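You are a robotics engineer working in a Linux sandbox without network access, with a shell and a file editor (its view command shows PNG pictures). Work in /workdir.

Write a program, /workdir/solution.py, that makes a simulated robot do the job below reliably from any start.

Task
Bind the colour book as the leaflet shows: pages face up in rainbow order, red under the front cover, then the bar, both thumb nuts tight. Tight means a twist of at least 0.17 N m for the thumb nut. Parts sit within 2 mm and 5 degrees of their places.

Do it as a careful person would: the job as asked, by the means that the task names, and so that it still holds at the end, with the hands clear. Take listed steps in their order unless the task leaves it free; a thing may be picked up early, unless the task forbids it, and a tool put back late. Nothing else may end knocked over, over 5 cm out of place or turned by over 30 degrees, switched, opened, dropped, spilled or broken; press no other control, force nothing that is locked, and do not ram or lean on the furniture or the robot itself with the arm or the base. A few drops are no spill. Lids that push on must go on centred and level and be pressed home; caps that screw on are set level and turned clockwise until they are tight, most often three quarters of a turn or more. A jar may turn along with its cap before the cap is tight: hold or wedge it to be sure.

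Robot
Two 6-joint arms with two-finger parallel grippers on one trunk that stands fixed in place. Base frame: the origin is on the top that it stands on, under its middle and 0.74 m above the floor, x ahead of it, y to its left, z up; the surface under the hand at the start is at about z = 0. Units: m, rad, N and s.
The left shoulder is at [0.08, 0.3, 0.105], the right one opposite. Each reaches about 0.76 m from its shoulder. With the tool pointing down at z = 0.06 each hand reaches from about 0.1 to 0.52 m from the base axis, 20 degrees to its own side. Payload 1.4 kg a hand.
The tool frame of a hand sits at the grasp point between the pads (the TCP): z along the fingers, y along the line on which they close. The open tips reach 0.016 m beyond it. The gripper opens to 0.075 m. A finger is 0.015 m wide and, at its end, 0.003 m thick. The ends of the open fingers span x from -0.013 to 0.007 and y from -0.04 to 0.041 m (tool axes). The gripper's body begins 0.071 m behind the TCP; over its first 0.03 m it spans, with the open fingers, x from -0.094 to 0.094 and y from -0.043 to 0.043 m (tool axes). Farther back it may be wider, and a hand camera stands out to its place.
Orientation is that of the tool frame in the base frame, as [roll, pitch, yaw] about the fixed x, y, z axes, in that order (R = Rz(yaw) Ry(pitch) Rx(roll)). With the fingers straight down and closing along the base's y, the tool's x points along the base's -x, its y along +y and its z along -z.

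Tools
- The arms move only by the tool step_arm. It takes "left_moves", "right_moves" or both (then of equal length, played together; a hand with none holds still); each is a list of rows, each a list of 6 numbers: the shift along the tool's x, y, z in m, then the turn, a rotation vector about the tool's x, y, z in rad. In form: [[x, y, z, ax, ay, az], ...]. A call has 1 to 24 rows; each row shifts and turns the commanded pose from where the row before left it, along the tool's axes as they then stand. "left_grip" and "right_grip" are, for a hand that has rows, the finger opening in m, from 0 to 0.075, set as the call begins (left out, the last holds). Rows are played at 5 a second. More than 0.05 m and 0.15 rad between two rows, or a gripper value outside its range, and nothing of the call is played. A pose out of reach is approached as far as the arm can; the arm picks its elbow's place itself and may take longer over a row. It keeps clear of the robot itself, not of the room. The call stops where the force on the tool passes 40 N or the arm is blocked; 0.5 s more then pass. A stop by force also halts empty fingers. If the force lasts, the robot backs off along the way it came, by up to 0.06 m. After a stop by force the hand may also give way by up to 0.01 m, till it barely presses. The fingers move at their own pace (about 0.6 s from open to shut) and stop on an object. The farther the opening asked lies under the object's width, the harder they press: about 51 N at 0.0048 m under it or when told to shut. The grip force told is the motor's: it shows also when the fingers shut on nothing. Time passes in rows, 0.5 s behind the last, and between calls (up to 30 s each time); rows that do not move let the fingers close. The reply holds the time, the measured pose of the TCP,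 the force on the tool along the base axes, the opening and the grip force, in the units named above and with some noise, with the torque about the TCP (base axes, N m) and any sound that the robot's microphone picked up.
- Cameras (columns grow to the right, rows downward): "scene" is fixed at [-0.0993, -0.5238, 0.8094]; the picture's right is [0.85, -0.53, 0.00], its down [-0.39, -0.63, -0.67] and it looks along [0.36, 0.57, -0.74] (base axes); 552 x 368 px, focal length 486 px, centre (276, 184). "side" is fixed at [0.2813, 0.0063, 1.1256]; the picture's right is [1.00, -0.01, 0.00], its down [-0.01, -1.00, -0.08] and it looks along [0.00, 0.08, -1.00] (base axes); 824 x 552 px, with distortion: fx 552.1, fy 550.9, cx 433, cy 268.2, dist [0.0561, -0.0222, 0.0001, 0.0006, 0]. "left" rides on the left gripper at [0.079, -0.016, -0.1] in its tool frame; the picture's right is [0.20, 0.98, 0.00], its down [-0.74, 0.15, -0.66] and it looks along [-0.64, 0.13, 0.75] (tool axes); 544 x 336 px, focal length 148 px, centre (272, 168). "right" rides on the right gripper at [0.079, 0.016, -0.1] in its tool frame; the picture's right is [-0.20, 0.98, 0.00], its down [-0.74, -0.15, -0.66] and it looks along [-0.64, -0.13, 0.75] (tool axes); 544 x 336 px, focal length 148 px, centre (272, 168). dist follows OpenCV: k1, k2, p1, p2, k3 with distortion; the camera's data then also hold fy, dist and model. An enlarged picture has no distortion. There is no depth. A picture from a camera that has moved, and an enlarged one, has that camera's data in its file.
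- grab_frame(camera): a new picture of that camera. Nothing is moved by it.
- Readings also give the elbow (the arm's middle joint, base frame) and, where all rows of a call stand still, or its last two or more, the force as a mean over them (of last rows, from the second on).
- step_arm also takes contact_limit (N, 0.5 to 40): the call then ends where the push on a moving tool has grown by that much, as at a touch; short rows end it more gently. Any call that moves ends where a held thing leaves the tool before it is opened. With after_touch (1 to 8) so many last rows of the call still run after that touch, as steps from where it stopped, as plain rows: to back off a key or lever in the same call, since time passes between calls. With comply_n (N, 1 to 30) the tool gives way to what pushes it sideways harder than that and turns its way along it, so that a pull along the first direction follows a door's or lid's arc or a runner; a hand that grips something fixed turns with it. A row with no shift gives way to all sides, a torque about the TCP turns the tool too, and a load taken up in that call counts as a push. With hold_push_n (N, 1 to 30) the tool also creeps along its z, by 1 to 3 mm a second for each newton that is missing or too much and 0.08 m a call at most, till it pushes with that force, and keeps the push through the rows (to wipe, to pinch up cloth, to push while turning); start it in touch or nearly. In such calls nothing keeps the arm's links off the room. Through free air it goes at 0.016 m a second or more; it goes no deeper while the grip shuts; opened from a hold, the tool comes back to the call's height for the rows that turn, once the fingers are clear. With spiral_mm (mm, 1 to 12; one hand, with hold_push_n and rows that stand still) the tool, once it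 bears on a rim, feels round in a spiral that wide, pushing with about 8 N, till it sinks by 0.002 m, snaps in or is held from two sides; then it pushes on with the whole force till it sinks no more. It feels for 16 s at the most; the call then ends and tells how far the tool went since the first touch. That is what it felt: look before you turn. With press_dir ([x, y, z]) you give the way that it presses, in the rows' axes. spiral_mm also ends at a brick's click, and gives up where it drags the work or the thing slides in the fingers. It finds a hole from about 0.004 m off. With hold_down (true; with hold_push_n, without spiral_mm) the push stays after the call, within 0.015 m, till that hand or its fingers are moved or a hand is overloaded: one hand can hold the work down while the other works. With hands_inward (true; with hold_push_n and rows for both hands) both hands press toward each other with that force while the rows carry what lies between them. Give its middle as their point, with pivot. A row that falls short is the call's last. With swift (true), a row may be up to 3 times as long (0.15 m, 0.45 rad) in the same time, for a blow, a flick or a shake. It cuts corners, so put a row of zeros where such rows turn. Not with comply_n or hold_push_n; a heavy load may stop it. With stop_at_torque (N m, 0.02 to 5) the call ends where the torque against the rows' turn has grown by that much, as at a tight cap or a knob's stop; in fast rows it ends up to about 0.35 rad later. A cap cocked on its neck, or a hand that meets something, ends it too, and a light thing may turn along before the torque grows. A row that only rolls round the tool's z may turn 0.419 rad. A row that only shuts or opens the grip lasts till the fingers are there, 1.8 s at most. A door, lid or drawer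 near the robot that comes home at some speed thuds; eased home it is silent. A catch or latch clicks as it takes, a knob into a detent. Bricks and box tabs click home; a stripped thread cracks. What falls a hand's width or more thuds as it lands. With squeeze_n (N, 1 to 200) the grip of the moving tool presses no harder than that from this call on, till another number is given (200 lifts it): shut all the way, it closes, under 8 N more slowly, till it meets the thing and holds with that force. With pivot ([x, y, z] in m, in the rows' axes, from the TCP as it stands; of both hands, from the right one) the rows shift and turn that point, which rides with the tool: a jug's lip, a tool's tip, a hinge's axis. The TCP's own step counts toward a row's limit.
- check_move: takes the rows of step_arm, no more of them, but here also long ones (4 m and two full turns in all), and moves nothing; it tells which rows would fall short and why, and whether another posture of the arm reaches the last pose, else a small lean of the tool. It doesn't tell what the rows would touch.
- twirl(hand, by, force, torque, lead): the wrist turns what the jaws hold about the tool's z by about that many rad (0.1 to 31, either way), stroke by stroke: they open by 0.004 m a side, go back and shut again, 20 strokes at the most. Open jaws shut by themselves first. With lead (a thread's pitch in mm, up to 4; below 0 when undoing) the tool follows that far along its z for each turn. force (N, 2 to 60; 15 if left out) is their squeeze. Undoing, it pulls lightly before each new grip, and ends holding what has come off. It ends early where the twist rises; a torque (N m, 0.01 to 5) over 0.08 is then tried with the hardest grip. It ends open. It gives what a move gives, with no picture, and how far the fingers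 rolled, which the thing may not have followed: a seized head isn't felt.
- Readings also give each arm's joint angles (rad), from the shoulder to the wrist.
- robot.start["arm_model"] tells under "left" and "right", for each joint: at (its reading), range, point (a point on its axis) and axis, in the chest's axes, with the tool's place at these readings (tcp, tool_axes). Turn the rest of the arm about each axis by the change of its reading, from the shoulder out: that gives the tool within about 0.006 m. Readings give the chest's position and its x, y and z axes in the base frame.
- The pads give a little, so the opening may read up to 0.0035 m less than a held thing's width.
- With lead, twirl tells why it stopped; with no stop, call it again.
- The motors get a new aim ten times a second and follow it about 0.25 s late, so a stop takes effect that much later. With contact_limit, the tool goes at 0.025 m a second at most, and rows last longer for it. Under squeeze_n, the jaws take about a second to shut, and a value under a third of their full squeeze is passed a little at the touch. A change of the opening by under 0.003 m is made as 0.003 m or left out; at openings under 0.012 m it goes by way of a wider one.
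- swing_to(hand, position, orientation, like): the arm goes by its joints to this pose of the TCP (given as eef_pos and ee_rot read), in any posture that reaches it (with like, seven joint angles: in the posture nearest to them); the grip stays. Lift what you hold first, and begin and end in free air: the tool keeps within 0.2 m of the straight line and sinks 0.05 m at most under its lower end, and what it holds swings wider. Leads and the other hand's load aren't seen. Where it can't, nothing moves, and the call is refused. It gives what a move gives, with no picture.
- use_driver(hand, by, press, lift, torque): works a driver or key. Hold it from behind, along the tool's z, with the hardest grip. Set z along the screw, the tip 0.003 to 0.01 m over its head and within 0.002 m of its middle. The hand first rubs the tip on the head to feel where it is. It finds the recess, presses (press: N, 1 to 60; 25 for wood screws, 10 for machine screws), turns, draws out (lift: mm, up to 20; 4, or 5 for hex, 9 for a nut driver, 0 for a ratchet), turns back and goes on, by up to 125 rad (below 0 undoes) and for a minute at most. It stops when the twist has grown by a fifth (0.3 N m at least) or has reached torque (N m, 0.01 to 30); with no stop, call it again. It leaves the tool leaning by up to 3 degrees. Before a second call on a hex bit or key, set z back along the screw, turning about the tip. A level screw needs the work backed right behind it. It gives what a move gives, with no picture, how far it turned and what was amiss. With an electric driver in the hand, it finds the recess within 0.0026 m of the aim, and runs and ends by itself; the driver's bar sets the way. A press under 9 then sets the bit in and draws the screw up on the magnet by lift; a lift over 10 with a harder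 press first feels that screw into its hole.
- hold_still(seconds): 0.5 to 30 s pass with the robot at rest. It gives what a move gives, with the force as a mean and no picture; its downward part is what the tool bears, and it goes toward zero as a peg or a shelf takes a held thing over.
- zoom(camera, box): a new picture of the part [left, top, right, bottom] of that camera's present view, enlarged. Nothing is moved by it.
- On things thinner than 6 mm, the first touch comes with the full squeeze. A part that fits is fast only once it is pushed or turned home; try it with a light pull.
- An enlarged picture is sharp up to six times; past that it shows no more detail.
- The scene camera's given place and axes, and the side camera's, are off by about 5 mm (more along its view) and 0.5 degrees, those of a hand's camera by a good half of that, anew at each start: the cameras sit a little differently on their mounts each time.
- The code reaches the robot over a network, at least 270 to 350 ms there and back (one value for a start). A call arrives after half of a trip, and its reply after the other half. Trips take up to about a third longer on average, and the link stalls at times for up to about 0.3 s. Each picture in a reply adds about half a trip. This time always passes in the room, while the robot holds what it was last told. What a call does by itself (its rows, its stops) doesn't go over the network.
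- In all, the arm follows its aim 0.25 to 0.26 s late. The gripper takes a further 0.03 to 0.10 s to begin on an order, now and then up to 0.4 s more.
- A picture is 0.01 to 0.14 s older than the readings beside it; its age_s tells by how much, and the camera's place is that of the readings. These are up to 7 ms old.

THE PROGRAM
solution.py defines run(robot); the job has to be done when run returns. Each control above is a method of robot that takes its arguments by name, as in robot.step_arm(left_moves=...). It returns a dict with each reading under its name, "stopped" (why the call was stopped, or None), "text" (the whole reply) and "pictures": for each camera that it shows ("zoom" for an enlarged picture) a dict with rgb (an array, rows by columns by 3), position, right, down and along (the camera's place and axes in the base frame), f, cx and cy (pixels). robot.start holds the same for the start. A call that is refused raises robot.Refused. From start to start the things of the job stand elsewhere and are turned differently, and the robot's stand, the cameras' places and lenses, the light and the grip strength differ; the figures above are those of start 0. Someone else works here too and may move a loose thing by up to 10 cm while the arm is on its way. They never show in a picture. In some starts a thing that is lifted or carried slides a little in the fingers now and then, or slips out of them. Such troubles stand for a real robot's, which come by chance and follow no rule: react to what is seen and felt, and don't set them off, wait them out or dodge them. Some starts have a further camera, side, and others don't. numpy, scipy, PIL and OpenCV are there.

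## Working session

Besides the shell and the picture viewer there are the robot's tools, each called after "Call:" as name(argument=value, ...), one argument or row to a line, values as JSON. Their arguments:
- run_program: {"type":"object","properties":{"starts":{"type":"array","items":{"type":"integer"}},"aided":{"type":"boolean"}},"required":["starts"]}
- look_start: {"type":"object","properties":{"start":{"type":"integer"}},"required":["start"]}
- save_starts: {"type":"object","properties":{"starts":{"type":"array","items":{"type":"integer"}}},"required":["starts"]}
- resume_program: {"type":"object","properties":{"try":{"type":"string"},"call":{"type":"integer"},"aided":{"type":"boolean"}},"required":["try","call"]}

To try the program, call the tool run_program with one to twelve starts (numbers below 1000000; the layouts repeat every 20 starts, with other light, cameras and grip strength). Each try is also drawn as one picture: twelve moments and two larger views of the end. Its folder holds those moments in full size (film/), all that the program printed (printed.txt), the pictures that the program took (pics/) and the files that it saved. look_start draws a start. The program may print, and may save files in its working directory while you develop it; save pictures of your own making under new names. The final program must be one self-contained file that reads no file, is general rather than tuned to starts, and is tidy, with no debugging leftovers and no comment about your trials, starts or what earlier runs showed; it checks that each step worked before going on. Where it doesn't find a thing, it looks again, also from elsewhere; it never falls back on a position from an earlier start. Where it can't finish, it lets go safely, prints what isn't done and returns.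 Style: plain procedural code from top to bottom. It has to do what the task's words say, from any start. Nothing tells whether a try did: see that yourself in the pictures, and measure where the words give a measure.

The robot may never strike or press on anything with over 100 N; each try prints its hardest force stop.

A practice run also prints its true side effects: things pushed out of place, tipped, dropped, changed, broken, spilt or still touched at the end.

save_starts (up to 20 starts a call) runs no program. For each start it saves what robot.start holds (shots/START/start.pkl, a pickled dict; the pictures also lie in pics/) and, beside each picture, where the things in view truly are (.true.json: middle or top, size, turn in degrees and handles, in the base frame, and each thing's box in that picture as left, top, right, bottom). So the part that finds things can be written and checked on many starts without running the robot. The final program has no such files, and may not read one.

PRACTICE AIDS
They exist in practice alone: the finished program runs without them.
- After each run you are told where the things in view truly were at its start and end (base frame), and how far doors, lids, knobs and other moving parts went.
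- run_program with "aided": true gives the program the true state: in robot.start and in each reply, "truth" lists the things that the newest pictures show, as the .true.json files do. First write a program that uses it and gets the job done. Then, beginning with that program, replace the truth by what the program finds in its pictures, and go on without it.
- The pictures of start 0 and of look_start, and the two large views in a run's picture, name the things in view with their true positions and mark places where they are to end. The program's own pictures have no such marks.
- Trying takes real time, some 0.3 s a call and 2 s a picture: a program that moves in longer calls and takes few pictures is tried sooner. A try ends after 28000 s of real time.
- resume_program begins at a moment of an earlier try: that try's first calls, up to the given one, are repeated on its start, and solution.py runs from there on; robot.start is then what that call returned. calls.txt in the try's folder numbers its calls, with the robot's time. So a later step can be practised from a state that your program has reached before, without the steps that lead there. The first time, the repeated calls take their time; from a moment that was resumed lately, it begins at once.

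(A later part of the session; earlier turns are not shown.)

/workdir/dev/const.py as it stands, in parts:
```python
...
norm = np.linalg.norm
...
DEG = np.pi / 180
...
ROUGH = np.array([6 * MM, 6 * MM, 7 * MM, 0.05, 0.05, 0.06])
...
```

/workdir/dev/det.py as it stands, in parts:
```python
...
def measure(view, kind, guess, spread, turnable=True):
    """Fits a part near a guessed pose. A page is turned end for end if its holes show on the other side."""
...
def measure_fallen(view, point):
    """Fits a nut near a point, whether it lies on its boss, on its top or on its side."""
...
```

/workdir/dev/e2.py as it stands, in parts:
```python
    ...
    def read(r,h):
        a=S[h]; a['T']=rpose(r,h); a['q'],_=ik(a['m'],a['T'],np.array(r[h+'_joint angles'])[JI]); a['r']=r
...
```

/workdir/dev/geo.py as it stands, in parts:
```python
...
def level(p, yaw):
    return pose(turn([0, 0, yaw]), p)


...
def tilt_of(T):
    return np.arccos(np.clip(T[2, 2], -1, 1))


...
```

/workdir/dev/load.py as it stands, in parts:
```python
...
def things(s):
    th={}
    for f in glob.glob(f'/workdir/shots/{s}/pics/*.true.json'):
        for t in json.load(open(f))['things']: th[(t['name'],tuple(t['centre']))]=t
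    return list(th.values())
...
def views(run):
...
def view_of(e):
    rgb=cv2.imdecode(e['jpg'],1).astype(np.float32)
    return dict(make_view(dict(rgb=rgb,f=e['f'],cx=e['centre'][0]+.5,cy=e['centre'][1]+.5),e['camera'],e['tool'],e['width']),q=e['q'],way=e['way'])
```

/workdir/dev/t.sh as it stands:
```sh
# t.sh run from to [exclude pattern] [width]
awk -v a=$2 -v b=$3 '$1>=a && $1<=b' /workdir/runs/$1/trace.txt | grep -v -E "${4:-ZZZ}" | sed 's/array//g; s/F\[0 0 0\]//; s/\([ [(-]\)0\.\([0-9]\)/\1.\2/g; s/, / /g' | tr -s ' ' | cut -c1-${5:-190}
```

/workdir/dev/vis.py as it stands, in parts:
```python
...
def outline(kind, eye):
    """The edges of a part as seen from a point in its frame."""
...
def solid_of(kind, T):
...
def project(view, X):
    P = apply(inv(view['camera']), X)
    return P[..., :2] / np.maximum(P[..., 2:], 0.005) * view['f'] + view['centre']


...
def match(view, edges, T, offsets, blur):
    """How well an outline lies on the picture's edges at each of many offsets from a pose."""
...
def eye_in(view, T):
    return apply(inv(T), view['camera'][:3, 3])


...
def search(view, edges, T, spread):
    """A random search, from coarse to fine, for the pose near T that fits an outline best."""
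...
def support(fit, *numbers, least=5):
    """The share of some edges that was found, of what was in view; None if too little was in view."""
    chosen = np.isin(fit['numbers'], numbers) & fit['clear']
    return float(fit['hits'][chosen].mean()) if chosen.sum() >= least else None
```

```bash
cd /workdir && grep -n "measure v[0-9]* nut" runs/029_start37/trace.txt | awk '$2<90' | sed 's/array//g; s/, / /g; s/\[ *6\..*60\.\]//' | tr -s ' ' | awk '{ if ($0 ~ /\(2[01][0-9]\.[0-9] -[12][0-9][0-9]/ || $0 ~ /\(2[3-7][0-9]\.[0-9] -[12][0-9][0-9]/) print }' | cut -c1-200; sh dev/t.sh 029_start37 820 850 ' move |set_aim' 190 | head -60
```

```text
77: 27 29 measure v23 nut (214.4 -118.1 12.0 y0.0 t0.0) = fit[nut (213.5 -121.9 17.7 y0.6 t1.0) s[0.95 0.99] h0.61 hs1.00 c(38 0.32 0.91)] 
78: 28 29 measure v28 nut (213.5 -121.9 17.7 y0.6 t1.0) = fit[nut (213.7 -121.3 16.9 y13.2 t0.4) s[0.97 0.98] h0.66 hs1.00 c(37 0.25 0.89)] 
79: 28 29 measure v23 nut (215.4 -191.1 12.0 y0.0 t0.0) = fit[nut (214.6 -191.4 15.2 y6.3 t0.3) s[0.71 0.98] h0.05 hs0.53 c(44 0.99 0.21)] 
130: 42 47 measure v40 nut (204.6 -119.6 12.0 y0.0 t0.0) = fit[nut (205.6 -120.1 15.0 y10.3 t1.0) s[0.83 0.98] h0.53 hs0.99 c(40 0.95 0.61)] 
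131: 43 47 measure v43 nut (205.6 -120.1 15.0 y10.3 t1.0) = fit[nut (206.3 -120.6 17.1 y14.0 t0.2) s[0.96 0.97] h0.37 hs0.99 c(40 0.93 0.67)] 
 820 1309 measure v820 nut (284.3 88.0 53.0 y-91.7 t0.0) [ 1. 1. 2. 10. 10. 0.] = fit[nut (285.0 87.7 49.5 y-104.8 t0.2) s[.95 .99] h0.17 hs0.91 c(41 .99 .19)] 
 820 1309 inspect_nut = [(285.0 87.7 49.5 y-104.8 t0.0) -.0005] 
 820 1309 < screw_down = True 
 820 1309 < add_nut = True 
 820 1309 STATE ('add_nut' 1)
 820 1309 > add_nut [L R] 1
 820 1309 > fetch [L R] second nut L (281.4 -7.9 60.2 y-91.7 t0.0)
 820 1309 > find [L R] second nut
 821 1314 travel L (330.1 300.0 120.0 y180.0 t174.3) = True [-.2 1.7 .3 -.4 -2.6 5.9]
 823 1314 measure_fallen v823 [289.1 87.1 12. ] = fit[nut (284.2 102.3 2.0 y-80.9 t130.5) s[.99 .99] h0.02 hs0.99 c(58 .87 .39)] 
 823 1314 < find = True 
 823 1314 > tip_nut [L R] second nut
 824 1322 travel L (284.2 102.2 50.4 y88.7 t160.0) = True [-1.4 1.1 -1.7 5.2 1.9 -1.9]
 825 1322 measure v825 nut (284.2 102.3 2.0 y-80.9 t130.5) [ 6. 6. 7. 50. 50. 60.] = fit[nut (281.6 99.6 -5.7 y-80.4 t130.9) s[.38 .98] h0.08 hs0.98 c(252 .56 .34)] 
 828 1328 lower_shoulder L .0060 = True tool (282.8 103.0 45.5 y89.6 t159.8) F[-2.3 2.8 10.7]
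 832 1335 < tip_nut = True 
 832 1335 > find [L R] second nut
 833 1337 travel L (305.3 79.2 120.0 y95.0 t174.3) = True [-.7 -.5 -.4 -4.6 2.2 -.4]
 835 1337 measure_fallen v835 [268.6 87.2 12. ] = fit[nut (266.1 101.5 .6 y-89.6 t105.6) s[.71 .99] h0.01 hs0.99 c(326 .53 .28)] 
 836 1337 measure_fallen v836 [537.6 179.2 12. ] = fit[nut (530.4 175.1 -8.9 y-170.5 t137.9) s[.99 1.0] h-.02 hs0.99 c(18 .24 .27)] 
 836 1337 < find = True 
 836 1337 > tip_nut [L R] second nut
 837 1346 travel L (530.1 175.3 40.1 y157.9 t160.0) = True [-12.5 -10.6 49.1 -12.5 -42.8 -35.7]
 838 1346 measure v838 nut (530.4 175.1 -8.9 y-170.5 t137.9) [ 6. 6. 7. 50. 50. 60.] = fit[nut (531.9 174.1 -12.0 y-165.2 t127.9) s[.82 .99] h-.11 hs0.91 c(24 .31 .39)] 
 841 1354 lower_shoulder L .0060 = True tool (513.8 164.4 83.3 y157.6 t157.1) F[-13. 3.3 3. ]
 843 1358 < tip_nut = True 
 843 1358 > find [L R] second nut
 844 1361 travel L (394.9 241.0 120.0 y-140.0 t174.3) = True [-.3 .7 -.9 5.6 .1 6.9]
 846 1361 measure_fallen v846 [510.6 203.1 12. ] = fit[nut (522.0 223.2 25.1 y103.1 t82.6) s[.88 1.0] h-.02 hs0.99 c(28 .27 .85)] 
 846 1361 < find = True 
 846 1361 > tip_nut [L R] second nut
 846 1361 < tip_nut = False 
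 846 1361 < fetch = False 
 846 1361 < add_nut = False 
 847 1366 travel L (295.7 409.9 120.0 y-155.0 t174.3) = True [-.9 1.1 2.2 9.5 -1.8 27.1]
```

```bash
cd /workdir && cat > /tmp/f1.py <<'E'
exec(open('/workdir/dev/load.py').read())
import re
for d in sorted(glob.glob('/workdir/runs/02[89]*')):
    run=d.split('/')[-1]; V=None
    for l in open(d+'/trace.txt'):
        m=re.search(r'measure_fallen v(\d+) \[(.*?)\]',l)
        if not m: continue
        V=V or views(run)
        v=view_of(V[int(m[1])]); p=np.array([float(x) for x in m[2].split()])/1e3
        f=measure_fallen(v,p); T=f['pose']
        low=solid_of('nut',T)[:,2].min()
        print(run[1:3]+run[9:],m[1],'(%.0f %.0f) low %.0f t%.0f'%(*T[:2,3]*1e3,low*1e3,tilt_of(T)/DEG),'clear %.2f'%f['clear'].mean(),np.round(f['sides'],2),'b%.2f h%.2f'%(support(f,4) or 0,f['holes']),'c(%.0f %.2f %.2f)'%tuple(f['colour']))
E
timeout 550 python3 /tmp/f1.py > /tmp/f1.txt; wc -l /tmp/f1.txt; cat /tmp/f1.txt | cut -c1-100
```

```text
84 /tmp/f1.txt
2810 117 (202 55) low -3 t90 clear 1.00 [0.83 0.92] b0.99 h0.52 c(42 0.59 0.59)
2810 130 (198 61) low -1 t179 clear 1.00 [0.96 0.98] b1.00 h0.09 c(36 0.38 0.84)
2810 144 (216 59) low -2 t90 clear 1.00 [0.86 0.99] b0.99 h0.18 c(42 0.79 0.84)
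2810 157 (199 61) low -1 t0 clear 1.00 [0.95 0.99] b1.00 h0.61 c(36 0.44 0.89)
2810 159 (199 62) low -1 t0 clear 1.00 [0.98 1.  ] b0.82 h0.28 c(41 0.98 0.22)
2812 119 (290 -73) low 6 t0 clear 1.00 [0.92 0.99] b1.00 h0.56 c(44 0.77 0.67)
2812 135 (195 64) low -0 t1 clear 1.00 [0.81 0.96] b1.00 h0.64 c(34 0.31 0.85)
2812 137 (207 64) low -0 t90 clear 1.00 [0.8  0.97] b0.99 h-0.18 c(43 0.94 0.44)
2812 154 (224 62) low -1 t90 clear 1.00 [0.81 0.97] b0.97 h-0.00 c(41 0.80 0.69)
2812 167 (191 64) low -0 t1 clear 1.00 [0.8  0.87] b1.00 h0.64 c(35 0.38 0.89)
2812 169 (215 62) low -3 t57 clear 1.00 [0.94 0.98] b0.99 h0.45 c(43 0.87 0.62)
2812 180 (191 64) low 0 t1 clear 1.00 [0.79 0.9 ] b1.00 h0.64 c(38 0.57 0.85)
2812 182 (215 63) low -2 t57 clear 1.00 [0.92 0.98] b0.99 h0.44 c(43 0.87 0.57)
2812 193 (191 63) low -0 t1 clear 1.00 [0.8  0.88] b1.00 h0.65 c(37 0.55 0.93)
2812 195 (215 62) low -3 t57 clear 1.00 [0.94 0.98] b0.99 h0.45 c(43 0.86 0.67)
2812 211 (186 63) low -0 t1 clear 1.00 [0.7  0.96] b1.00 h0.62 c(35 0.42 0.80)
2812 213 (186 62) low -0 t1 clear 1.00 [0.53 0.96] b0.77 h0.13 c(41 0.99 0.25)
2812 218 (186 62) low -0 t1 clear 1.00 [0.79 0.94] b1.00 h0.62 c(36 0.47 0.86)
2812 220 (186 61) low -0 t0 clear 1.00 [0.61 0.92] b0.66 h0.16 c(40 0.98 0.23)
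282 104 (232 167) low 2 t116 clear 1.00 [0.13 0.98] b0.98 h0.01 c(27 0.56 0.84)
282 105 (204 33) low -3 t90 clear 1.00 [0.84 0.93] b0.99 h0.43 c(40 0.64 0.73)
282 118 (198 36) low -1 t179 clear 1.00 [0.93 0.96] b1.00 h-0.11 c(37 0.46 1.00)
282 132 (216 36) low -2 t90 clear 1.00 [0.81 0.98] b0.99 h0.01 c(36 0.54 0.99)
282 142 (242 28) low -2 t179 clear 1.00 [0.98 0.99] b1.00 h0.07 c(34 0.54 0.95)
282 158 (215 38) low -2 t90 clear 1.00 [0.88 0.98] b0.99 h-0.01 c(34 0.48 0.99)
282 171 (196 37) low -2 t1 clear 1.00 [0.92 0.96] b1.00 h0.57 c(43 0.37 1.00)
282 173 (195 35) low -1 t0 clear 1.00 [0.98 0.99] b0.80 h-0.02 c(43 0.97 0.38)
286 108 (209 33) low -4 t90 clear 1.00 [0.75 0.9 ] b0.98 h0.42 c(46 0.62 0.57)
286 121 (198 33) low -1 t179 clear 1.00 [0.91 0.96] b0.99 h-0.08 c(39 0.42 0.83)
286 135 (216 33) low -4 t90 clear 1.00 [0.8  0.82] b0.98 h0.01 c(42 0.50 0.87)
286 148 (200 33) low -1 t0 clear 1.00 [0.86 0.93] b0.99 h0.63 c(39 0.28 0.94)
286 150 (199 32) low -2 t0 clear 1.00 [0.97 0.99] b0.58 h0.09 c(44 0.98 0.24)
287 107 (206 60) low -3 t90 clear 1.00 [0.77 0.91] b0.98 h0.44 c(44 0.70 0.54)
287 120 (200 63) low -0 t178 clear 1.00 [0.95 0.96] b0.91 h0.11 c(40 0.32 1.00)
287 134 (216 62) low -3 t90 clear 1.00 [0.77 0.85] b0.98 h0.01 c(40 0.77 0.94)
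287 147 (197 58) low -1 t1 clear 1.00 [0.86 0.98] b1.00 h0.61 c(34 0.50 0.99)
287 149 (197 59) low -1 t0 clear 1.00 [0.96 0.99] b0.70 h0.27 c(42 0.98 0.21)
287 156 (201 55) low -2 t1 clear 1.00 [0.96 0.99] b0.74 h0.30 c(42 0.98 0.21)
289 115 (206 54) low -3 t90 clear 1.00 [0.84 0.97] b0.98 h0.45 c(47 0.59 0.61)
289 128 (199 61) low -1 t179 clear 1.00 [0.96 0.98] b1.00 h0.06 c(41 0.31 0.96)
289 142 (216 60) low -2 t90 clear 1.00 [0.79 0.87] b0.99 h0.08 c(43 0.62 0.90)
289 155 (201 60) low -1 t1 clear 1.00 [0.96 0.98] b1.00 h0.59 c(41 0.30 1.00)
289 157 (201 61) low -1 t0 clear 1.00 [0.98 0.99] b0.80 h0.30 c(47 0.98 0.22)
2934 699 (264 -244) low 6 t0 clear 1.00 [0.94 0.97] b0.56 h0.07 c(49 0.98 0.20)
2934 712 (217 29) low -1 t0 clear 1.00 [0.94 0.98] b0.63 h0.14 c(37 0.99 0.21)
2934 913 (263 -174) low 6 t0 clear 1.00 [0.96 0.97] b0.62 h0.08 c(49 0.98 0.20)
2936 628 (265 -146) low 6 t1 clear 1.00 [0.98 0.99] b0.76 h0.10 c(48 0.97 0.29)
2936 642 (220 61) low -2 t1 clear 1.00 [0.97 0.99] b0.41 h0.12 c(48 0.98 0.25)
2936 853 (271 -74) low 6 t1 clear 1.00 [0.97 0.98] b0.79 h0.29 c(47 0.98 0.33)
2937 614 (217 -124) low 5 t0 clear 1.00 [0.97 0.99] b0.89 h0.29 c(38 0.99 0.20)
2937 823 (285 108) low -5 t132 clear 0.81 [0.76 0.99] b0.99 h0.00 c(216 0.83 0.33)
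2937 835 (266 101) low -14 t106 clear 1.00 [0.7  0.99] b0.99 h-0.01 c(328 0.51 0.31)
2937 836 (533 170) low -15 t45 clear 1.00 [0.92 0.94] b1.00 h-0.17 c(28 0.25 0.60)
2937 846 (529 198) low -4 t128 clear 1.00 [0.99 1.  ] b0.99 h-0.01 c(14 0.40 0.48)
2938 623 (262 -141) low 5 t0 clear 1.00 [0.98 0.98] b0.52 h0.10 c(44 0.98 0.28)
2938 637 (221 56) low -1 t1 clear 1.00 [0.97 0.99] b0.31 h0.11 c(45 0.98 0.28)
2938 850 (256 -70) low 6 t1 clear 1.00 [0.96 0.98] b0.62 h0.12 c(45 0.98 0.27)
2939 678 (265 -246) low 5 t1 clear 1.00 [0.96 0.97] b0.55 h0.09 c(44 0.98 0.19)
2939 691 (204 14) low -1 t0 clear 1.00 [0.97 0.99] b0.80 h0.19 c(38 1.00 0.23)
2939 879 (265 -175) low 6 t1 clear 1.00 [0.96 0.98] b0.53 h0.07 c(42 0.98 0.20)
2942 703 (292 -260) low 30 t7 clear 0.21 [0.06] b0.00 h0.00 c(0 0.00 0.00)
2942 708 (262 -171) low 6 t0 clear 1.00 [0.96 0.98] b1.00 h0.60 c(43 0.79 0.90)
2942 710 (260 -173) low 5 t1 clear 1.00 [0.95 0.96] b0.63 h0.05 c(48 0.97 0.26)
2942 723 (226 29) low -1 t0 clear 1.00 [0.96 0.99] b0.81 h0.05 c(37 0.99 0.35)
2942 727 (227 29) low -0 t0 clear 1.00 [0.97 0.99] b0.71 h0.14 c(39 0.99 0.26)
2942 922 (299 -161) low 29 t105 clear 0.18 [0.51] b0.59 h0.00 c(0 0.00 0.00)
2942 927 (312 -162) low 5 t1 clear 0.93 [0.9  0.97] b0.99 h0.47 c(44 0.86 0.68)
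2942 929 (309 -163) low 5 t0 clear 1.00 [0.94 0.96] b0.73 h0.14 c(48 0.98 0.26)
2944 718 (267 -247) low 5 t0 clear 1.00 [0.94 0.95] b0.60 h0.12 c(46 0.97 0.21)
2944 733 (211 26) low -1 t0 clear 1.00 [0.97 0.99] b0.58 h0.04 c(41 0.98 0.30)
2944 930 (267 -177) low 5 t0 clear 1.00 [0.96 0.96] b0.66 h0.14 c(48 0.96 0.20)
2945 640 (262 -174) low 5 t0 clear 1.00 [0.97 0.97] b0.58 h0.04 c(46 0.98 0.27)
2945 653 (209 8) low -1 t0 clear 1.00 [0.97 0.98] b0.71 h0.06 c(38 0.98 0.26)
2945 864 (247 -252) low 6 t1 clear 1.00 [0.96 0.97] b0.62 h0.11 c(47 0.98 0.28)
2945 879 (209 10) low -1 t0 clear 1.00 [0.97 0.99] b0.67 h0.12 c(41 0.99 0.28)
2947 639 (278 -150) low 6 t1 clear 1.00 [0.98 0.99] b0.90 h0.31 c(45 0.97 0.39)
2947 652 (206 53) low -1 t1 clear 1.00 [0.97 0.98] b0.55 h-0.03 c(47 0.96 0.36)
2947 874 (270 -81) low 6 t0 clear 1.00 [0.96 0.97] b0.78 h0.15 c(45 0.95 0.41)
2950 763 (258 -77) low 6 t0 clear 1.00 [0.96 0.96] b0.63 h0.03 c(47 0.96 0.30)
2950 953 (268 -146) low 6 t0 clear 1.00 [0.95 0.98] b0.60 h0.00 c(46 0.98 0.30)
2950 966 (197 59) low -1 t0 clear 1.00 [0.97 0.98] b0.78 h-0.01 c(45 0.98 0.25)
2950 970 (197 59) low -0 t0 clear 1.00 [0.96 0.98] b0.50 h0.08 c(45 0.99 0.16)
2951 562 (215 25) low 6 t0 clear 1.00 [0.97 0.99] b0.87 h0.24 c(40 0.98 0.19)
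2951 746 (232 -55) low 6 t0 clear 1.00 [0.96 0.99] b0.77 h0.18 c(40 0.97 0.22)
```

```bash
cd /workdir && cat > /tmp/f2.py <<'E'
exec(open('/workdir/dev/load.py').read())
import re
from multiprocessing import Pool
def job(d):
    run=d.split('/')[-1]; V=None; out=[]
    for l in open(d+'/trace.txt'):
        m=re.search(r'measure_fallen v(\d+) \[(.*?)\]',l)
        if not m: continue
        V=V or views(run)
        v=view_of(V[int(m[1])]); p=np.array([float(x) for x in m[2].split()])/1e3
        f=measure_fallen(v,p); T=f['pose']
        e=outline('nut',eye_in(v,T))
        s=[match(v,e,T,np.zeros((1,6)),b)[0] for b in (1.5,3)]
        mask=cv2.fillPoly(np.zeros(v['clear'].shape,np.uint8),[cv2.convexHull(project(v,solid_of('nut',T)).round().astype(np.int32))],1)*v['clear']
        hsv=cv2.cvtColor(v['rgb']/255,cv2.COLOR_RGB2HSV)[mask>0]
        br=((hsv[:,0]>28)&(hsv[:,0]<58)&(hsv[:,1]>0.2)).mean() if len(hsv) else 0
        out.append('%s:%s t%.0f m%.2f %.2f br%.2f'%(run[1:3]+run[9:],m[1],tilt_of(T)/DEG,*s,br))
    return out
with Pool(4) as P:
    for o in P.map(job,sorted(glob.glob('/workdir/runs/02[89]*'))): print(' | '.join(o))
E
nproc; timeout 550 python3 /tmp/f2.py
```

```text
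2
2810:117 t90 m0.79 0.79 br0.86 | 2810:130 t179 m0.94 0.97 br0.93 | 2810:144 t90 m0.72 0.72 br0.88 | 2810:157 t0 m0.93 0.96 br0.95 | 2810:159 t0 m0.90 0.94 br0.93
2812:119 t0 m0.90 0.90 br0.98 | 2812:135 t1 m0.89 0.94 br0.99 | 2812:137 t90 m0.71 0.68 br0.87 | 2812:154 t90 m0.79 0.79 br0.97 | 2812:167 t1 m0.81 0.87 br0.99 | 2812:169 t57 m0.87 0.92 br0.97 | 2812:180 t1 m0.83 0.87 br0.97 | 2812:182 t57 m0.87 0.90 br0.97 | 2812:193 t1 m0.82 0.87 br0.97 | 2812:195 t57 m0.87 0.92 br0.98 | 2812:211 t1 m0.86 0.92 br0.98 | 2812:213 t1 m0.78 0.84 br0.96 | 2812:218 t1 m0.89 0.92 br0.97 | 2812:220 t0 m0.77 0.82 br0.96
282:104 t116 m0.70 0.73 br0.10 | 282:105 t90 m0.78 0.78 br0.87 | 282:118 t179 m0.92 0.98 br0.93 | 282:132 t90 m0.74 0.73 br0.88 | 282:142 t179 m0.92 0.96 br0.92 | 282:158 t90 m0.72 0.74 br0.87 | 282:171 t1 m0.92 0.96 br0.95 | 282:173 t0 m0.89 0.94 br0.93
286:108 t90 m0.77 0.78 br0.81 | 286:121 t179 m0.88 0.93 br0.89 | 286:135 t90 m0.71 0.71 br0.83 | 286:148 t0 m0.89 0.93 br0.92 | 286:150 t0 m0.87 0.89 br0.92
287:107 t90 m0.78 0.77 br0.88 | 287:120 t178 m0.93 0.97 br0.97 | 287:134 t90 m0.72 0.74 br0.93 | 287:147 t1 m0.90 0.92 br0.99 | 287:149 t0 m0.88 0.92 br0.95 | 287:156 t1 m0.88 0.92 br0.95
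289:115 t90 m0.81 0.80 br0.78 | 289:128 t179 m0.94 0.97 br0.91 | 289:142 t90 m0.72 0.73 br0.80 | 289:155 t1 m0.93 0.95 br0.88 | 289:157 t0 m0.89 0.94 br0.92
2934:699 t0 m0.84 0.89 br1.00 | 2934:712 t0 m0.88 0.92 br0.97 | 2934:913 t0 m0.86 0.90 br1.00

2936:628 t1 m0.90 0.93 br1.00 | 2936:642 t1 m0.86 0.88 br0.92 | 2936:853 t1 m0.88 0.92 br1.00
2937:614 t0 m0.93 0.95 br0.98 | 2937:823 t132 m0.78 0.80 br0.46 | 2937:835 t106 m0.78 0.79 br0.64 | 2937:836 t45 m0.90 0.90 br0.24 | 2937:846 t128 m0.88 0.88 br0.54
2938:623 t0 m0.87 0.90 br1.00 | 2938:637 t1 m0.85 0.89 br0.93 | 2938:850 t1 m0.86 0.91 br1.00
2939:678 t1 m0.84 0.88 br1.00 | 2939:691 t0 m0.92 0.96 br0.93 | 2939:879 t1 m0.87 0.90 br1.00
2942:703 t7 m0.23 0.24 br1.00 | 2942:708 t0 m0.93 0.97 br1.00 | 2942:710 t1 m0.87 0.91 br1.00 | 2942:723 t0 m0.89 0.93 br0.96 | 2942:727 t0 m0.87 0.93 br0.95 | 2942:922 t105 m0.35 0.38 br1.00 | 2942:927 t1 m0.83 0.85 br1.00 | 2942:929 t0 m0.88 0.91 br1.00
2944:718 t0 m0.85 0.89 br1.00 | 2944:733 t0 m0.88 0.91 br0.94 | 2944:930 t0 m0.87 0.91 br1.00
2945:640 t0 m0.85 0.89 br1.00 | 2945:653 t0 m0.87 0.92 br0.98 | 2945:864 t1 m0.89 0.92 br1.00 | 2945:879 t0 m0.87 0.91 br0.98
2947:639 t1 m0.92 0.95 br1.00 | 2947:652 t1 m0.85 0.90 br0.94 | 2947:874 t0 m0.89 0.93 br1.00
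2950:763 t0 m0.86 0.91 br1.00 | 2950:953 t0 m0.87 0.91 br1.00 | 2950:966 t0 m0.88 0.93 br0.95 | 2950:970 t0 m0.85 0.88 br0.94
2951:562 t0 m0.92 0.95 br0.99 | 2951:746 t0 m0.88 0.94 br0.99
```

```bash
cd /workdir && cat > /tmp/f3.py <<'E'
exec(open('/workdir/dev/load.py').read())
import re
from multiprocessing import Pool
def brass(v,T):
    mask=cv2.fillPoly(np.zeros(v['clear'].shape,np.uint8),[cv2.convexHull(project(v,solid_of('nut',T)).clip(-9999,9999).round().astype(np.int32))],1)*v['clear']
    hsv=cv2.cvtColor(v['rgb']/255,cv2.COLOR_RGB2HSV)[mask>0]
    return ((hsv[:,0]>28)&(hsv[:,0]<58)&(hsv[:,1]>0.2)).mean() if len(hsv) else 0
def job(d):
    run=d.split('/')[-1]; V=views(run); out=[]
    s=int(run.split('start')[1])%20
    nuts=[np.array(t['centre'][:2]) for t in things(s) if 'nut' in t['name']]
    for l in open(d+'/trace.txt'):
        if 'name_marks' in l: break
        m=re.search(r'measure v(\d+) nut \(([-\d.]+) ([-\d.]+) ([-\d.]+) y([-\d.]+)',l)
        if not m: continue
        v=view_of(V[int(m[1])]); g=level(np.array([float(m[i]) for i in (2,3,4)])/1e3,float(m[5])*DEG)
        f=measure(v,'nut',g,ROUGH); T=f['pose']
        true=min([norm(n-T[:2,3]) for n in nuts],default=1)<0.022
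        out.append((run,int(m[1]),v['f']>200,true,len(f['sides']),min(f['sides'],default=0),np.mean(f['sides'] or [0]),support(f,4) or 0,brass(v,T),f['clear'].mean(),*T[:3,3]*1e3))
    return out
with Pool(2) as P:
    R=sum(P.map(job,sorted(glob.glob('/workdir/runs/02[69]*'))),[])
pickle.dump(R,open('/tmp/f3.pkl','wb'))
E
timeout 570 python3 /tmp/f3.py; cat > /tmp/f4.py <<'E'
import pickle,numpy as np
np.set_printoptions(precision=2,suppress=True,linewidth=200)
R=pickle.load(open('/tmp/f3.pkl','rb'))
for zoom in (0,1):
  for true in (1,0):
    A=np.array([r[4:10] for r in R if r[2]==zoom and r[3]==true])
    print('zoom',zoom,'true',true,len(A)); print(np.percentile(A,[0,5,25,50,75,95,100],axis=0).T)
E
python3 /tmp/f4.py
```

```text
multiprocessing.pool.RemoteTraceback: 
"""
Traceback (most recent call last):
  File "/tmp/f3.py", line 16, in job
    v=view_of(V[int(m[1])]); g=level(np.array([float(m[i]) for i in (2,3,4)])/1e3,float(m[5])*DEG)
              ~^^^^^^^^^^^
KeyError: 4
"""

The above exception was the direct cause of the following exception:

Traceback (most recent call last):
  File "/tmp/f3.py", line 22, in <module>
    R=sum(P.map(job,sorted(glob.glob('/workdir/runs/02[69]*'))),[])
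          ~~~~~^^^^^^^^^^^^^^^^^^^^^^^^^^^^^^^^^^^^^^^^^^^^^^^^
KeyError: 4
Traceback (most recent call last):
  File "/tmp/f4.py", line 3, in <module>
    R=pickle.load(open('/tmp/f3.pkl','rb'))
                  ~~~~^^^^^^^^^^^^^^^^^^^^
FileNotFoundError: [Errno 2] No such file or directory: '/tmp/f3.pkl'
```

```bash
cd /workdir && ls runs/026_start21 runs/026_start32 runs/029_start34 shots | head -60 | tr '\n' ' '; df -h /workdir | tail -1; sed -i 's/02\[69\]\*/029*/; s/        if not m: continue/        if not m or int(m[1]) not in V: continue/' /tmp/f3.py; timeout 570 python3 /tmp/f3.py; python3 /tmp/f4.py
```

```text
runs/026_start21: calls.txt film.png printed.txt solution.py states.pkl trace.txt views.pkl  runs/026_start32: calls.txt film.png printed.txt solution.py states.pkl trace.txt views.pkl  runs/029_start34: calls.txt film film.png pics printed.txt solution.py states.pkl trace.txt views0.pkl views1.pkl  shots: 0 1 10 11 12 13 14 15 16 17 18 19 2 3 4 5 6 7 8 9 /dev/vda        252G  4.0G   78G   5% /
zoom 0 true 1 94
[[1.   1.   2.   2.   2.   2.   2.  ]
 [0.   0.38 0.74 0.87 0.97 0.99 0.99]
 [0.49 0.68 0.85 0.92 0.97 0.99 0.99]
 [0.   0.4  0.9  0.99 1.   1.   1.  ]
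 [0.16 0.88 0.98 0.99 1.   1.   1.  ]
 [0.42 0.5  0.82 1.   1.   1.   1.  ]]
zoom 0 true 0 290
[[1.   2.   2.   2.   2.   2.   2.  ]
 [0.   0.1  0.24 0.39 0.51 0.68 0.92]
 [0.11 0.29 0.4  0.5  0.58 0.74 0.92]
 [0.   0.   0.07 0.2  0.38 0.69 0.99]
 [0.   0.   0.33 0.82 0.94 1.   1.  ]
 [0.17 0.97 1.   1.   1.   1.   1.  ]]
zoom 1 true 1 74
[[1.   2.   2.   2.   2.   2.   2.  ]
 [0.64 0.83 0.92 0.95 0.97 0.98 0.99]
 [0.81 0.88 0.94 0.97 0.97 0.98 0.99]
 [0.97 0.98 0.99 0.99 1.   1.   1.  ]
 [0.15 0.68 0.99 1.   1.   1.   1.  ]
 [0.52 0.74 1.   1.   1.   1.   1.  ]]
zoom 1 true 0 10
[[2.   2.   2.   2.   2.   2.   2.  ]
 [0.04 0.08 0.28 0.34 0.43 0.48 0.48]
 [0.23 0.25 0.31 0.41 0.48 0.52 0.53]
 [0.02 0.03 0.05 0.1  0.32 0.41 0.41]
 [0.01 0.15 0.33 0.37 0.51 0.87 0.98]
 [1.   1.   1.   1.   1.   1.   1.  ]]
```

```bash
cd /workdir && cat > solution.py <<'E'
import numpy as np
def run(robot):
    for label, call in [('rows1', lambda: robot.step_arm(left_moves=[[0]*6])), ('rows3', lambda: robot.step_arm(left_moves=[[0]*6]*3)),
                        ('rows8', lambda: robot.step_arm(left_moves=[[0]*6]*8)), ('hold.5', lambda: robot.hold_still(seconds=0.5)), ('hold2', lambda: robot.hold_still(seconds=2))]:
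        R = [call() for _ in range(25)]
        print(label, np.std([r['left_ft_torque'] for r in R], 0).round(3), np.std([r['left_ft_force'] for r in R], 0).round(2), round(np.diff([r['clock'] for r in R]).mean(), 2))
    print(R[-1]['text'][:900])
    raise SystemError
E
```

```text
(no output)
```

Call:
run_program(
  starts=[0],
)

```text
start 0: the program crashed; ended at 230 s after 125 calls; force stops 0; side effects: none; picture: runs/030_start0/film.png
truly, at the start (base frame, m): back cover middle [0.335, 0.102, 0.024], turned -90.0 degrees; pink page middle [0.381, 0.325, 0.016], turned 2.0 degrees; purple page middle [0.39, -0.311, 0.016], turned 0.0 degrees; blue page middle [0.39, -0.059, 0.016], turned 0.0 degrees; green page middle [0.376, 0.493, 0.016], turned 2.0 degrees; yellow page middle [0.383, 0.241, 0.016], turned 2.0 degrees; orange page middle [0.39, -0.227, 0.016], turned 0.0 degrees; red page middle [0.378, 0.409, 0.016], turned 2.0 degrees; front cover middle [0.39, -0.143, 0.016], turned 0.0 degrees; binding bar middle [0.256, 0.313, 0.01], turned -88.0 degrees; thumb nut middle [0.249, -0.084, 0.012], turned 60.0 degrees; thumb nut middle [0.265, -0.145, 0.012], turned 180.0 degrees; left page board middle [0.34, 0.366, 0.007], turned -88.0 degrees; right page board middle [0.35, -0.185, 0.007], turned -90.0 degrees; colour book leaflet middle [0.599, 0.067, 0.133], turned -88.0 degrees; washing basket middle [0.608, 0.48, 0.03], turned -90.0 degrees
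truly, at the end (base frame, m): back cover middle [0.335, 0.102, 0.024], turned -90.0 degrees; pink page middle [0.381, 0.325, 0.016], turned 2.0 degrees; purple page middle [0.39, -0.311, 0.016], turned 0.0 degrees; blue page middle [0.39, -0.059, 0.016], turned 0.0 degrees; green page middle [0.376, 0.493, 0.016], turned 2.0 degrees; yellow page middle [0.383, 0.241, 0.016], turned 2.0 degrees; orange page middle [0.39, -0.227, 0.016], turned 0.0 degrees; red page middle [0.378, 0.409, 0.016], turned 2.0 degrees; front cover middle [0.39, -0.143, 0.016], turned 0.0 degrees; binding bar middle [0.256, 0.313, 0.01], turned -88.0 degrees; thumb nut middle [0.249, -0.084, 0.012], turned 60.0 degrees; thumb nut middle [0.265, -0.145, 0.012], turned 180.0 degrees; left page board middle [0.34, 0.366, 0.007], turned -88.0 degrees; right page board middle [0.35, -0.185, 0.007], turned -90.0 degrees; colour book leaflet middle [0.599, 0.067, 0.133], turned -88.0 degrees; washing basket middle [0.608, 0.48, 0.03], turned -90.0 degrees
rows1 [0.018 0.021 0.021] [0.49 0.55 0.51] 1.06
rows3 [0.02  0.016 0.021] [0.51 0.4  0.42] 1.45
rows8 [0.011 0.02  0.023] [0.45 0.51 0.55] 2.46
hold.5 [0.017 0.019 0.022] [0.43 0.49 0.6 ] 1.37
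hold2 [0.02  0.02  0.024] [0.44 0.42 0.49] 2.86
clock: 230.1
left_eef_pos: [0.4006, 0.2914, 0.1132]
left_ee_rot: [-3.119, 0.005, -3.136]
left_ft_force: [-0.4, 0.6, -0.6]
left_mean force: [-0.09, -0.15, -0.17]
left_ft_torque: [0.01, 0.0, -0.04]
left_width: 0.075
left_gripper_force: 0.0
left_joint angles: [0.012, 0.435, 0.0, 1.34, 1.361, 1.548, 0.017]
left_elbow: [0.191, 0.2981, 0.344]
right_eef_pos: [0.3986, -0.2918, 0.1217]
right_ee_rot: [3.121, -0.014, 3.135]
right_ft_force: [-0.5, -0.1, 0.1]
right_mean force: [-0.04, 0.06, 0.05]
right_ft_torque: [-0.02, -0.04, 0.01]
right_width: 0.075
right_gripper_force: 0.0
right_joint angles: [0.012, 0.449, 0.0, 1.29, 1.417, 1.55, 0.019]
right_elbow: [0.194, -0.298, 0.3429]
chest position: [-0.0001, 0.0002, 0.1051]
chest axes: [[1.0, 0.0, 0.0], [0.0, 1.0, 0.0], [0.0, 0.0, 1.0]]
Traceback (most recent call last):
  File "solution.py", line 8, in run
    raise SystemError
SystemError
```

```bash
cd /workdir && cp dev/sol_029.txt solution.py; ls runs | tr '\n' ' '; echo; grep -l -i -E "crack" runs/*/trace.txt runs/*/printed.txt runs/*/log.txt 2>/dev/null; grep -h -i -E "TWIRL" runs/*/trace.txt | cut -c1-330 | tail -12
```

```text
002_start1 003_start3 004_start3 005_start3 005_start4 006_start0 006_start1 006_start3 006_start8 007_start0 007_start3 007_start8 008_start0 008_start3 009_start0 009_start3 009_start5 010_start0 011_start0 011_start11 011_start3 012_start0 012_start3 013_start0 013_start3 013_start5 014_start0 014_start11 014_start3 014_start8 015_start3 016_start3 017_start11 017_start3 017_start8 018_start3 019_start3 020_start3 021_start3 022_start3 023_start3 024_start3 025_start3 026_start20 026_start21 026_start22 026_start24 026_start25 026_start26 026_start27 026_start28 026_start29 026_start30 026_start32 026_start33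 027_start27 028_start10 028_start12 028_start2 028_start6 028_start7 028_start9 029_start34 029_start35 029_start36 029_start37 029_start38 029_start39 029_start42 029_start44 029_start45 029_start47 029_start50 029_start51 030_start0 
```

```bash
cd /workdir && for r in 019 020 021 022 023 024 025; do echo == $r $(ls runs/${r}_start3 | tr '\n' ' '); tail -c 700 runs/${r}_start3/printed.txt | cut -c1-260; done 2>/dev/null | head -70; cat dev/e9.py
```

```text
== 019 calls.txt film.png log.pkl printed.txt solution.py trace.txt views.pkl
== 020 calls.txt film.png log.pkl printed.txt solution.py trace.txt views.pkl
lution.py", line 1497, in run
    globals().get('experiment', globals().get('bind'))(state['arms'], state['world'])
    ~~~~~~~~~~~~~~~~~~~~~~~~~~~~~~~~~~~~~~~~~~~~~~~~~~^^^^^^^^^^^^^^^^^^^^^^^^^^^^^^^
  File "solution.py", line 1337, in experiment
    travel(arm, tool_over(arm, book, POST_LENGTH + 0.026, post))
                ~~~~~~~~~^^^^^^^^^^^^^^^^^^^^^^^^^^^^^^^^^^^^^^
  File "solution.py", line 1133, in tool_over
    return seat(book, arm['load']['kind'], height, post) @ inv(arm['load']['pose'])
                      ~~~~~~~~~~~^^^^^^^^
TypeError: 'NoneType' object is not subscriptable

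== 021 calls.txt film.png log.pkl printed.txt solution.py trace.txt views.pkl
Traceback (most recent call last):
  File "solution.py", line 1497, in run
    globals().get('experiment', globals().get('bind'))(state['arms'], state['world'])
    ~~~~~~~~~~~~~~~~~~~~~~~~~~~~~~~~~~~~~~~~~~~~~~~~~~^^^^^^^^^^^^^^^^^^^^^^^^^^^^^^^
  File "solution.py", line 1339, in experiment
    top, posts = inspect_book(arm, world, book, ROUGH)
    ^^^^^^^^^^
TypeError: cannot unpack non-iterable NoneType object

== 022 calls.txt film.png log.pkl printed.txt solution.py trace.txt views.pkl
Traceback (most recent call last):
  File "solution.py", line 1497, in run
    globals().get('experiment', globals().get('bind'))(state['arms'], state['world'])
    ~~~~~~~~~~~~~~~~~~~~~~~~~~~~~~~~~~~~~~~~~~~~~~~~~~^^^^^^^^^^^^^^^^^^^^^^^^^^^^^^^
  File "solution.py", line 1386, in experiment
    twist(arm, mouths_of(arm)[0], -angle, 0, push=10); total += angle
               ~~~~~~~~~^^^^^
  File "solution.py", line 1127, in mouths_of
    kind = arm['load']['kind']
           ~~~~~~~~~~~^^^^^^^^
TypeError: 'NoneType' object is not subscriptable

== 023 calls.txt film.png log.pkl printed.txt solution.py trace.txt views.pkl
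Traceback (most recent call last):
  File "solution.py", line 1497, in run
    globals().get('experiment', globals().get('bind'))(state['arms'], state['world'])
    ~~~~~~~~~~~~~~~~~~~~~~~~~~~~~~~~~~~~~~~~~~~~~~~~~~^^^^^^^^^^^^^^^^^^^^^^^^^^^^^^^
  File "solution.py", line 1391, in experiment
    centre, first = mouths_of(arm)[0], tool_of(arm)
                    ~~~~~~~~~^^^^^
  File "solution.py", line 1127, in mouths_of
    kind = arm['load']['kind']
           ~~~~~~~~~~~^^^^^^^^
TypeError: 'NoneType' object is not subscriptable

== 024 calls.txt film.png log.pkl printed.txt solution.py trace.txt views.pkl
== 025 calls.txt film.png printed.txt solution.py states.pkl trace.txt views.pkl
The book is bound.


def run(robot):
    np.set_printoptions(precision=1, suppress=True, linewidth=200)
    arm = make_arm(robot, 'left')
    P = level([0.35, 0.03, 0.10], -90 * DEG) @ pointing_down()
    f = open('log.txt', 'w')
    def ref(tag):
        out = []
        for s in (1, -1):
            q = joints_for(arm, P)
            command(arm, [q - s * 0.05 * np.array([1, 1, -1, 1, 1, 1]), q - s * 0.02 * np.array([1, 1, -1, 1, 1, 1]), q], rest=2)
            out.append((arm['aims'] - arm['q']) * 1e3)
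        print(tag, 'mean', (out[0] + out[1]) / 2, 'half', (out[0] - out[1]) / 2, file=f, flush=True)
    travel(arm, P, learn=False)
    ref('first'); ref('again')
    for i in range(40):
        way = np.array([0, 0, 0, 1, -1, 1.0]) * (1 if i // 4 % 2 else -1)
        command(arm, [edge_of_friction(arm, way) + way * 0.002 * (i % 4)])
    travel(arm, P, learn=False)
    ref('creeps')
    for k in range(2):
        for i in range(5):
            for h in (60, -150):
                travel(arm, level(P[:3, 3], h * DEG) @ pointing_down(), learn=False)
        travel(arm, P, learn=False)
        ref('strokes')
    for i in range(8):
        travel(arm, viewpoint(arm, 0.26, 25, 25), learn=False, rest=0)
        travel(arm, P, learn=False)
    ref('travels')
    for i in range(6): robot.hold_still(seconds=30)
    ref('waited')
    for i in range(3):
        q = arm['q']; set_aim(arm); print('moved', (arm['q'] - q) * 1e3, file=f)
        ref('set')
```

```bash
cd /workdir && for r in 022 023 024; do echo == $r; grep -v -E "measure|move |travel|check_load|set_aim" runs/${r}_start3/trace.txt | tail -32 | cut -c1-200 | grep -v -E "File|~~|\^\^" | tail -22; done
```

```text
== 022
 804  1126  offset (0.0 -18.4 -32.6 y0.0 t1.6)
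 807  1130  M [-0.1 -3.1 -0.3]
 809  1133  M [-0.3 -3.4 -0.6]
 811  1135  M [-0.7 -3.5 -0.6]
 813  1138  M [-0.6 -3.4  1.8]
 815  1140  M [ 2.2 -0.9  1.1]
 817  1142  M [0.2 1.3 1.6]
 819  1144  M [0.3 1.  1. ]
 821  1147  M [-0.2  0.7  1.1]
 823  1149  M [-0.1  0.5  0.8]
 823  1149  aligned [('g bar', [0.349, 0.01, 0.033], -88.0, 0), ('b nut', [0.265, -0.175, 0.012], 180.0, 0), ('b nut', [0.352, -0.036, 0.057], 156.0, 1)] [0 0 0]
 824  1152    lower_shoulder R 0.0110 = True z [47.9] F[-3.8 -2.9  2.2]
 826  1152  M [-0.3  0.  -2.5]
 826  1152  down [('g bar', [0.349, 0.01, 0.033], -88.0, 0), ('b nut', [0.265, -0.175, 0.012], 180.0, 0), ('b nut', [0.352, -0.036, 0.054], 155.0, 0)] [0 0 0]
 831  1163  GAP [ 5.3 -4.8  9.5] total 0.9940300779297838 yaw -88.63109068583037
 831  1163  look [('g bar', [0.348, 0.01, 0.033], -89.0, 0), ('b nut', [0.265, -0.175, 0.012], 180.0, 0), ('b nut', [0.374, -0.06, 0.006], 28.0, 180)] [0 0 0]
 834  1175  Traceback (most recent call last):
    globals().get('experiment', globals().get('bind'))(state['arms'], state['world'])
    twist(arm, mouths_of(arm)[0], -angle, 0, push=10); total += angle
    kind = arm['load']['kind']
TypeError: 'NoneType' object is not subscriptable

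== 023
 844  1210  lag [ 7.6 21.5 42.6 -4.9 52.9 18. ] [ 6.2  2.8 10.3] (346.4 -44.8 58.6 y113.5 t0.7)
 844  1210  stroke [('g bar', [0.347, 0.004, 0.033], -91.0, 0), ('b nut', [0.265, -0.175, 0.012], 180.0, 0), ('b nut', [0.346, -0.044, 0.048], 2.0, 0)] [-3. 14. 11.]
 848  1217  GAP [-1.7 -4.3  3.5] total 8.656839748146737 yaw -91.28503998292963
 848  1217  look [('g bar', [0.347, 0.004, 0.033], -91.0, 0), ('b nut', [0.265, -0.175, 0.012], 180.0, 0), ('b nut', [0.346, -0.044, 0.048], 2.0, 0)] [0 0 0]
 854  1238  lag [-3.8 20.8 42.9 -4.1 56.  24.4] [5.  3.2 9.6] (347.9 -47.6 58.3 y113.6 t0.5)
 854  1238  stroke [('g bar', [0.347, 0.004, 0.033], -91.0, 0), ('b nut', [0.265, -0.175, 0.012], 180.0, 0), ('b nut', [0.346, -0.043, 0.048], 141.0, 0)] [ 22. -10.  15.]
 858  1245  GAP [-0.4 -1.8  3.6] total 12.496564102534261 yaw -91.33459926950063
 858  1245  look [('g bar', [0.347, 0.005, 0.033], -91.0, 0), ('b nut', [0.265, -0.175, 0.012], 180.0, 0), ('b nut', [0.346, -0.043, 0.048], 141.0, 0)] [0 0 0]
 864  1265  lag [ 6.7 24.8 38.4 -0.6 52.  16.6] [ 5.9  2.8 11.1] (346.4 -43.8 59.0 y113.5 t0.5)
 864  1265  stroke [('g bar', [0.347, 0.005, 0.033], -91.0, 0), ('b nut', [0.265, -0.175, 0.012], 180.0, 0), ('b nut', [0.346, -0.043, 0.047], -81.0, 0)] [-3. 11. 10.]
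 868  1272  GAP [ 1.2 -3.9  2.6] total 16.336288456921785 yaw -91.46655045824541
 868  1272  look [('g bar', [0.347, 0.005, 0.033], -91.0, 0), ('b nut', [0.265, -0.175, 0.012], 180.0, 0), ('b nut', [0.346, -0.043, 0.047], -81.0, 0)] [0 0 0]
 874  1293  lag [-4.3 24.3 40.9 -2.3 53.  21. ] [ 5.   3.5 10.9] (346.7 -45.7 59.9 y113.5 t0.6)
 874  1293  stroke [('g bar', [0.348, 0.004, 0.034], -92.0, 0), ('b nut', [0.265, -0.175, 0.012], 180.0, 0), ('b nut', [0.346, -0.044, 0.046], 58.0, 0)] [-5. -3. 10.]
 878  1300  GAP [-1.7 -5.8  1.1] total 20.17601281130931 yaw -91.83136898850557
 878  1300  look [('g bar', [0.348, 0.004, 0.034], -92.0, 0), ('b nut', [0.265, -0.175, 0.012], 180.0, 0), ('b nut', [0.346, -0.044, 0.046], 58.0, 0)] [0 0 0]
 881  1310  Traceback (most recent call last):
    globals().get('experiment', globals().get('bind'))(state['arms'], state['world'])
    centre, first = mouths_of(arm)[0], tool_of(arm)
    kind = arm['load']['kind']
TypeError: 'NoneType' object is not subscriptable

== 024
 976  1483  step 35.7 [('g bar', [0.345, 0.01, 0.034], -93.0, 0), ('b nut', [0.265, -0.175, 0.012], 180.0, 0), ('b nut', [0.343, -0.038, 0.044], -128.0, 0)] [-10.  17.   9.]
 978  1486  lag [-11.3  99.2  42.6 -49.7 -57.5  15.1] [-6.2 -4.2 17.8] (341.6 -34.2 52.0 y-95.4 t0.8)
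 978  1486  step 36.0 [('g bar', [0.346, 0.01, 0.034], -93.0, 0), ('b nut', [0.265, -0.175, 0.012], 180.0, 0), ('b nut', [0.343, -0.038, 0.044], -146.0, 0)] [ 0. -2. 10.]
 979  1488  lag [ -9.  101.   39.1 -61.7 -51.8  17. ] [-3.9 -3.4 17.7] (342.1 -34.8 52.3 y-112.6 t0.7)
 979  1488  step 36.3 [('g bar', [0.346, 0.01, 0.034], -93.0, 0), ('b nut', [0.265, -0.175, 0.012], 180.0, 0), ('b nut', [0.343, -0.038, 0.044], -163.0, 0)] [-19.  -2.  11.]
 980  1490  lag [ -8.5  96.9  42.5 -73.3 -16.8  21.2] [-6.8 -5.3 16.7] (342.6 -35.5 51.9 y-129.5 t0.8)
 980  1490  step 36.6 [('g bar', [0.346, 0.01, 0.034], -93.0, 0), ('b nut', [0.265, -0.175, 0.012], 180.0, 0), ('b nut', [0.343, -0.038, 0.044], -180.0, 0)] [  7. -13.  18.]
 982  1492  lag [ -9.9  69.   59.3 -86.9   2.1  29.5] [ 3.3  4.2 18.6] (342.6 -36.4 52.7 y-146.1 t0.1)
 982  1492  step 36.9 [('g bar', [0.346, 0.01, 0.034], -94.0, 0), ('b nut', [0.265, -0.175, 0.012], 180.0, 0), ('b nut', [0.342, -0.039, 0.043], 163.0, 0)] [-11.  11.  24.]
 983  1494  lag [ -9.   69.5  57.9 -79.1  12.6  37.3] [ 4.9  4.6 19.5] (342.5 -36.7 52.4 y-162.9 t0.2)
 983  1494  step 37.2 [('g bar', [0.346, 0.01, 0.034], -94.0, 0), ('b nut', [0.265, -0.175, 0.012], 180.0, 0), ('b nut', [0.342, -0.039, 0.043], 147.0, 0)] [ 5. -1. 31.]
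 984  1497  lag [ -8.7  68.5  60.5 -64.2  31.4  49.4] [ 3.8  2.5 18.4] (343.4 -37.1 52.3 y-179.4 t0.4)
 984  1497  step 37.5 [('g bar', [0.349, 0.01, 0.034], -97.0, 0), ('b nut', [0.265, -0.175, 0.012], 180.0, 0), ('b nut', [0.343, -0.038, 0.043], 132.0, 0)] [12. -5. 42.]
 986  1499  lag [ -5.6  69.2  54.3 -43.9  50.2  16.2] [ 4.8  4.9 18.5] (342.9 -37.4 50.8 y161.3 t0.3)
 986  1499  step 37.8 [('g bar', [0.349, 0.01, 0.034], -97.0, 0), ('b nut', [0.265, -0.175, 0.012], 180.0, 0), ('b nut', [0.343, -0.038, 0.043], 118.0, 0)] [-16.  15.  15.]
 987  1501  lag [ -6.1  67.3  59.2 -26.4  60.9  14.5] [ 4.3  3.7 19.7] (342.4 -37.8 50.8 y144.1 t0.3)
 987  1501  step 38.1 [('g bar', [0.349, 0.01, 0.034], -97.0, 0), ('b nut', [0.265, -0.175, 0.012], 180.0, 0), ('b nut', [0.343, -0.038, 0.043], 101.0, 0)] [-13.  10.  12.]
 988  1503  lag [-6.4 63.7 66.1 -6.1 66.7 14.2] [ 3.8  4.6 18.2] (342.1 -38.0 50.5 y126.9 t0.4)
 988  1503  step 38.4 [('g bar', [0.349, 0.01, 0.034], -98.0, 1), ('b nut', [0.265, -0.175, 0.012], 180.0, 0), ('b nut', [0.343, -0.038, 0.043], 84.0, 0)] [-24.  13.  13.]
 994  1511  GAP [ 0.7 -0.  -0.6] total 38.420622908721704 yaw -99.11945700513796
 994  1511  look [('g bar', [0.346, 0.006, 0.034], -99.0, 0), ('b nut', [0.265, -0.175, 0.012], 180.0, 0), ('b nut', [0.338, -0.041, 0.044], 82.0, 0)] [0 0 0]
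1000  1526  end [('g bar', [0.346, 0.006, 0.034], -99.0, 0), ('b nut', [0.265, -0.175, 0.012], 180.0, 0), ('b nut', [0.338, -0.042, 0.044], 82.0, 0)] [  7. -10.   2.]
```

```bash
cd /workdir && grep -a -o -i -E ".{60}crack.{60}" runs/024_start3/log.pkl runs/024_start3/calls.txt | head -3; grep -h "TEXT" runs/02[689]*/trace.txt | cut -c12-150 | sed 's/^ *//' | sort | uniq -c | sort -rn | head
```

```text
(no output)
```

```bash
cd /workdir && python3 - <<'E'
import pickle
L=[]
with open('runs/024_start3/log.pkl','rb') as f:
    while True:
        try: L.append(pickle.load(f))
        except EOFError: break
print(len(L), type(L[0]), (list(L[0].keys()) if isinstance(L[0],dict) else len(L[0])))
E
tail -3 runs/024_start3/calls.txt | cut -c1-300; grep -h -i -E "sound|thud|click|heard" runs/*/trace.txt runs/*/calls.txt runs/*/printed.txt | cut -c1-200 | head
```

```text
1 <class 'list'> 126
998 1522.4 s zoom
999 1524.3 s step_arm
1000 1526.2 s step_arm
```

```bash
cd /workdir && python3 - <<'E'
import pickle
L=pickle.load(open('runs/024_start3/log.pkl','rb'))
e=L[-8]
print(type(e), e.keys() if isinstance(e,dict) else [type(x) for x in e])
print(str(e)[:600])
E
grep -h -E "STOP" runs/02[689]*/trace.txt | cut -c12-170 | sed 's/^ *//; s/row [0-9]*/row/' | sort | uniq -c | sort -rn | head
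```

```text
<class 'tuple'> [<class 'numpy.ndarray'>, <class 'numpy.ndarray'>, <class 'numpy.ndarray'>, <class 'list'>, <class 'list'>, <class 'int'>]
(array([0.64605596, 0.45410107, 1.55361589, 1.12098074, 1.57356604,
       1.46770831]), array([0.63966974, 0.51782743, 1.61968244, 1.11485166, 1.64027488,
       1.48192448]), array([[-2.64399906e-01, -4.19166383e-02, -2.31334111e-01,
        -1.91980845e-01,  1.00691569e-01,  3.22297651e-02],
       [ 2.78799853e-01, -3.16104272e-02, -1.74455070e-01,
        -1.44777749e-01, -1.32591723e-01,  2.98746557e-02],
       [ 0.00000000e+00, -3.61792881e-01, -2.46007351e-01,
         1.40851767e-03, -4.32429623e-02,  5.54936089e-04],
       [ 0.00000000e+00, -6.02106250e-01, -6.02106250e-01,
       
      4 STOP step_arm stopped in row (left hand): the held thing left the tool; the commanded pose is now the measured one
      2 STOP step_arm stopped in row (right hand): the held thing left the tool; the commanded pose is now the measured one
```

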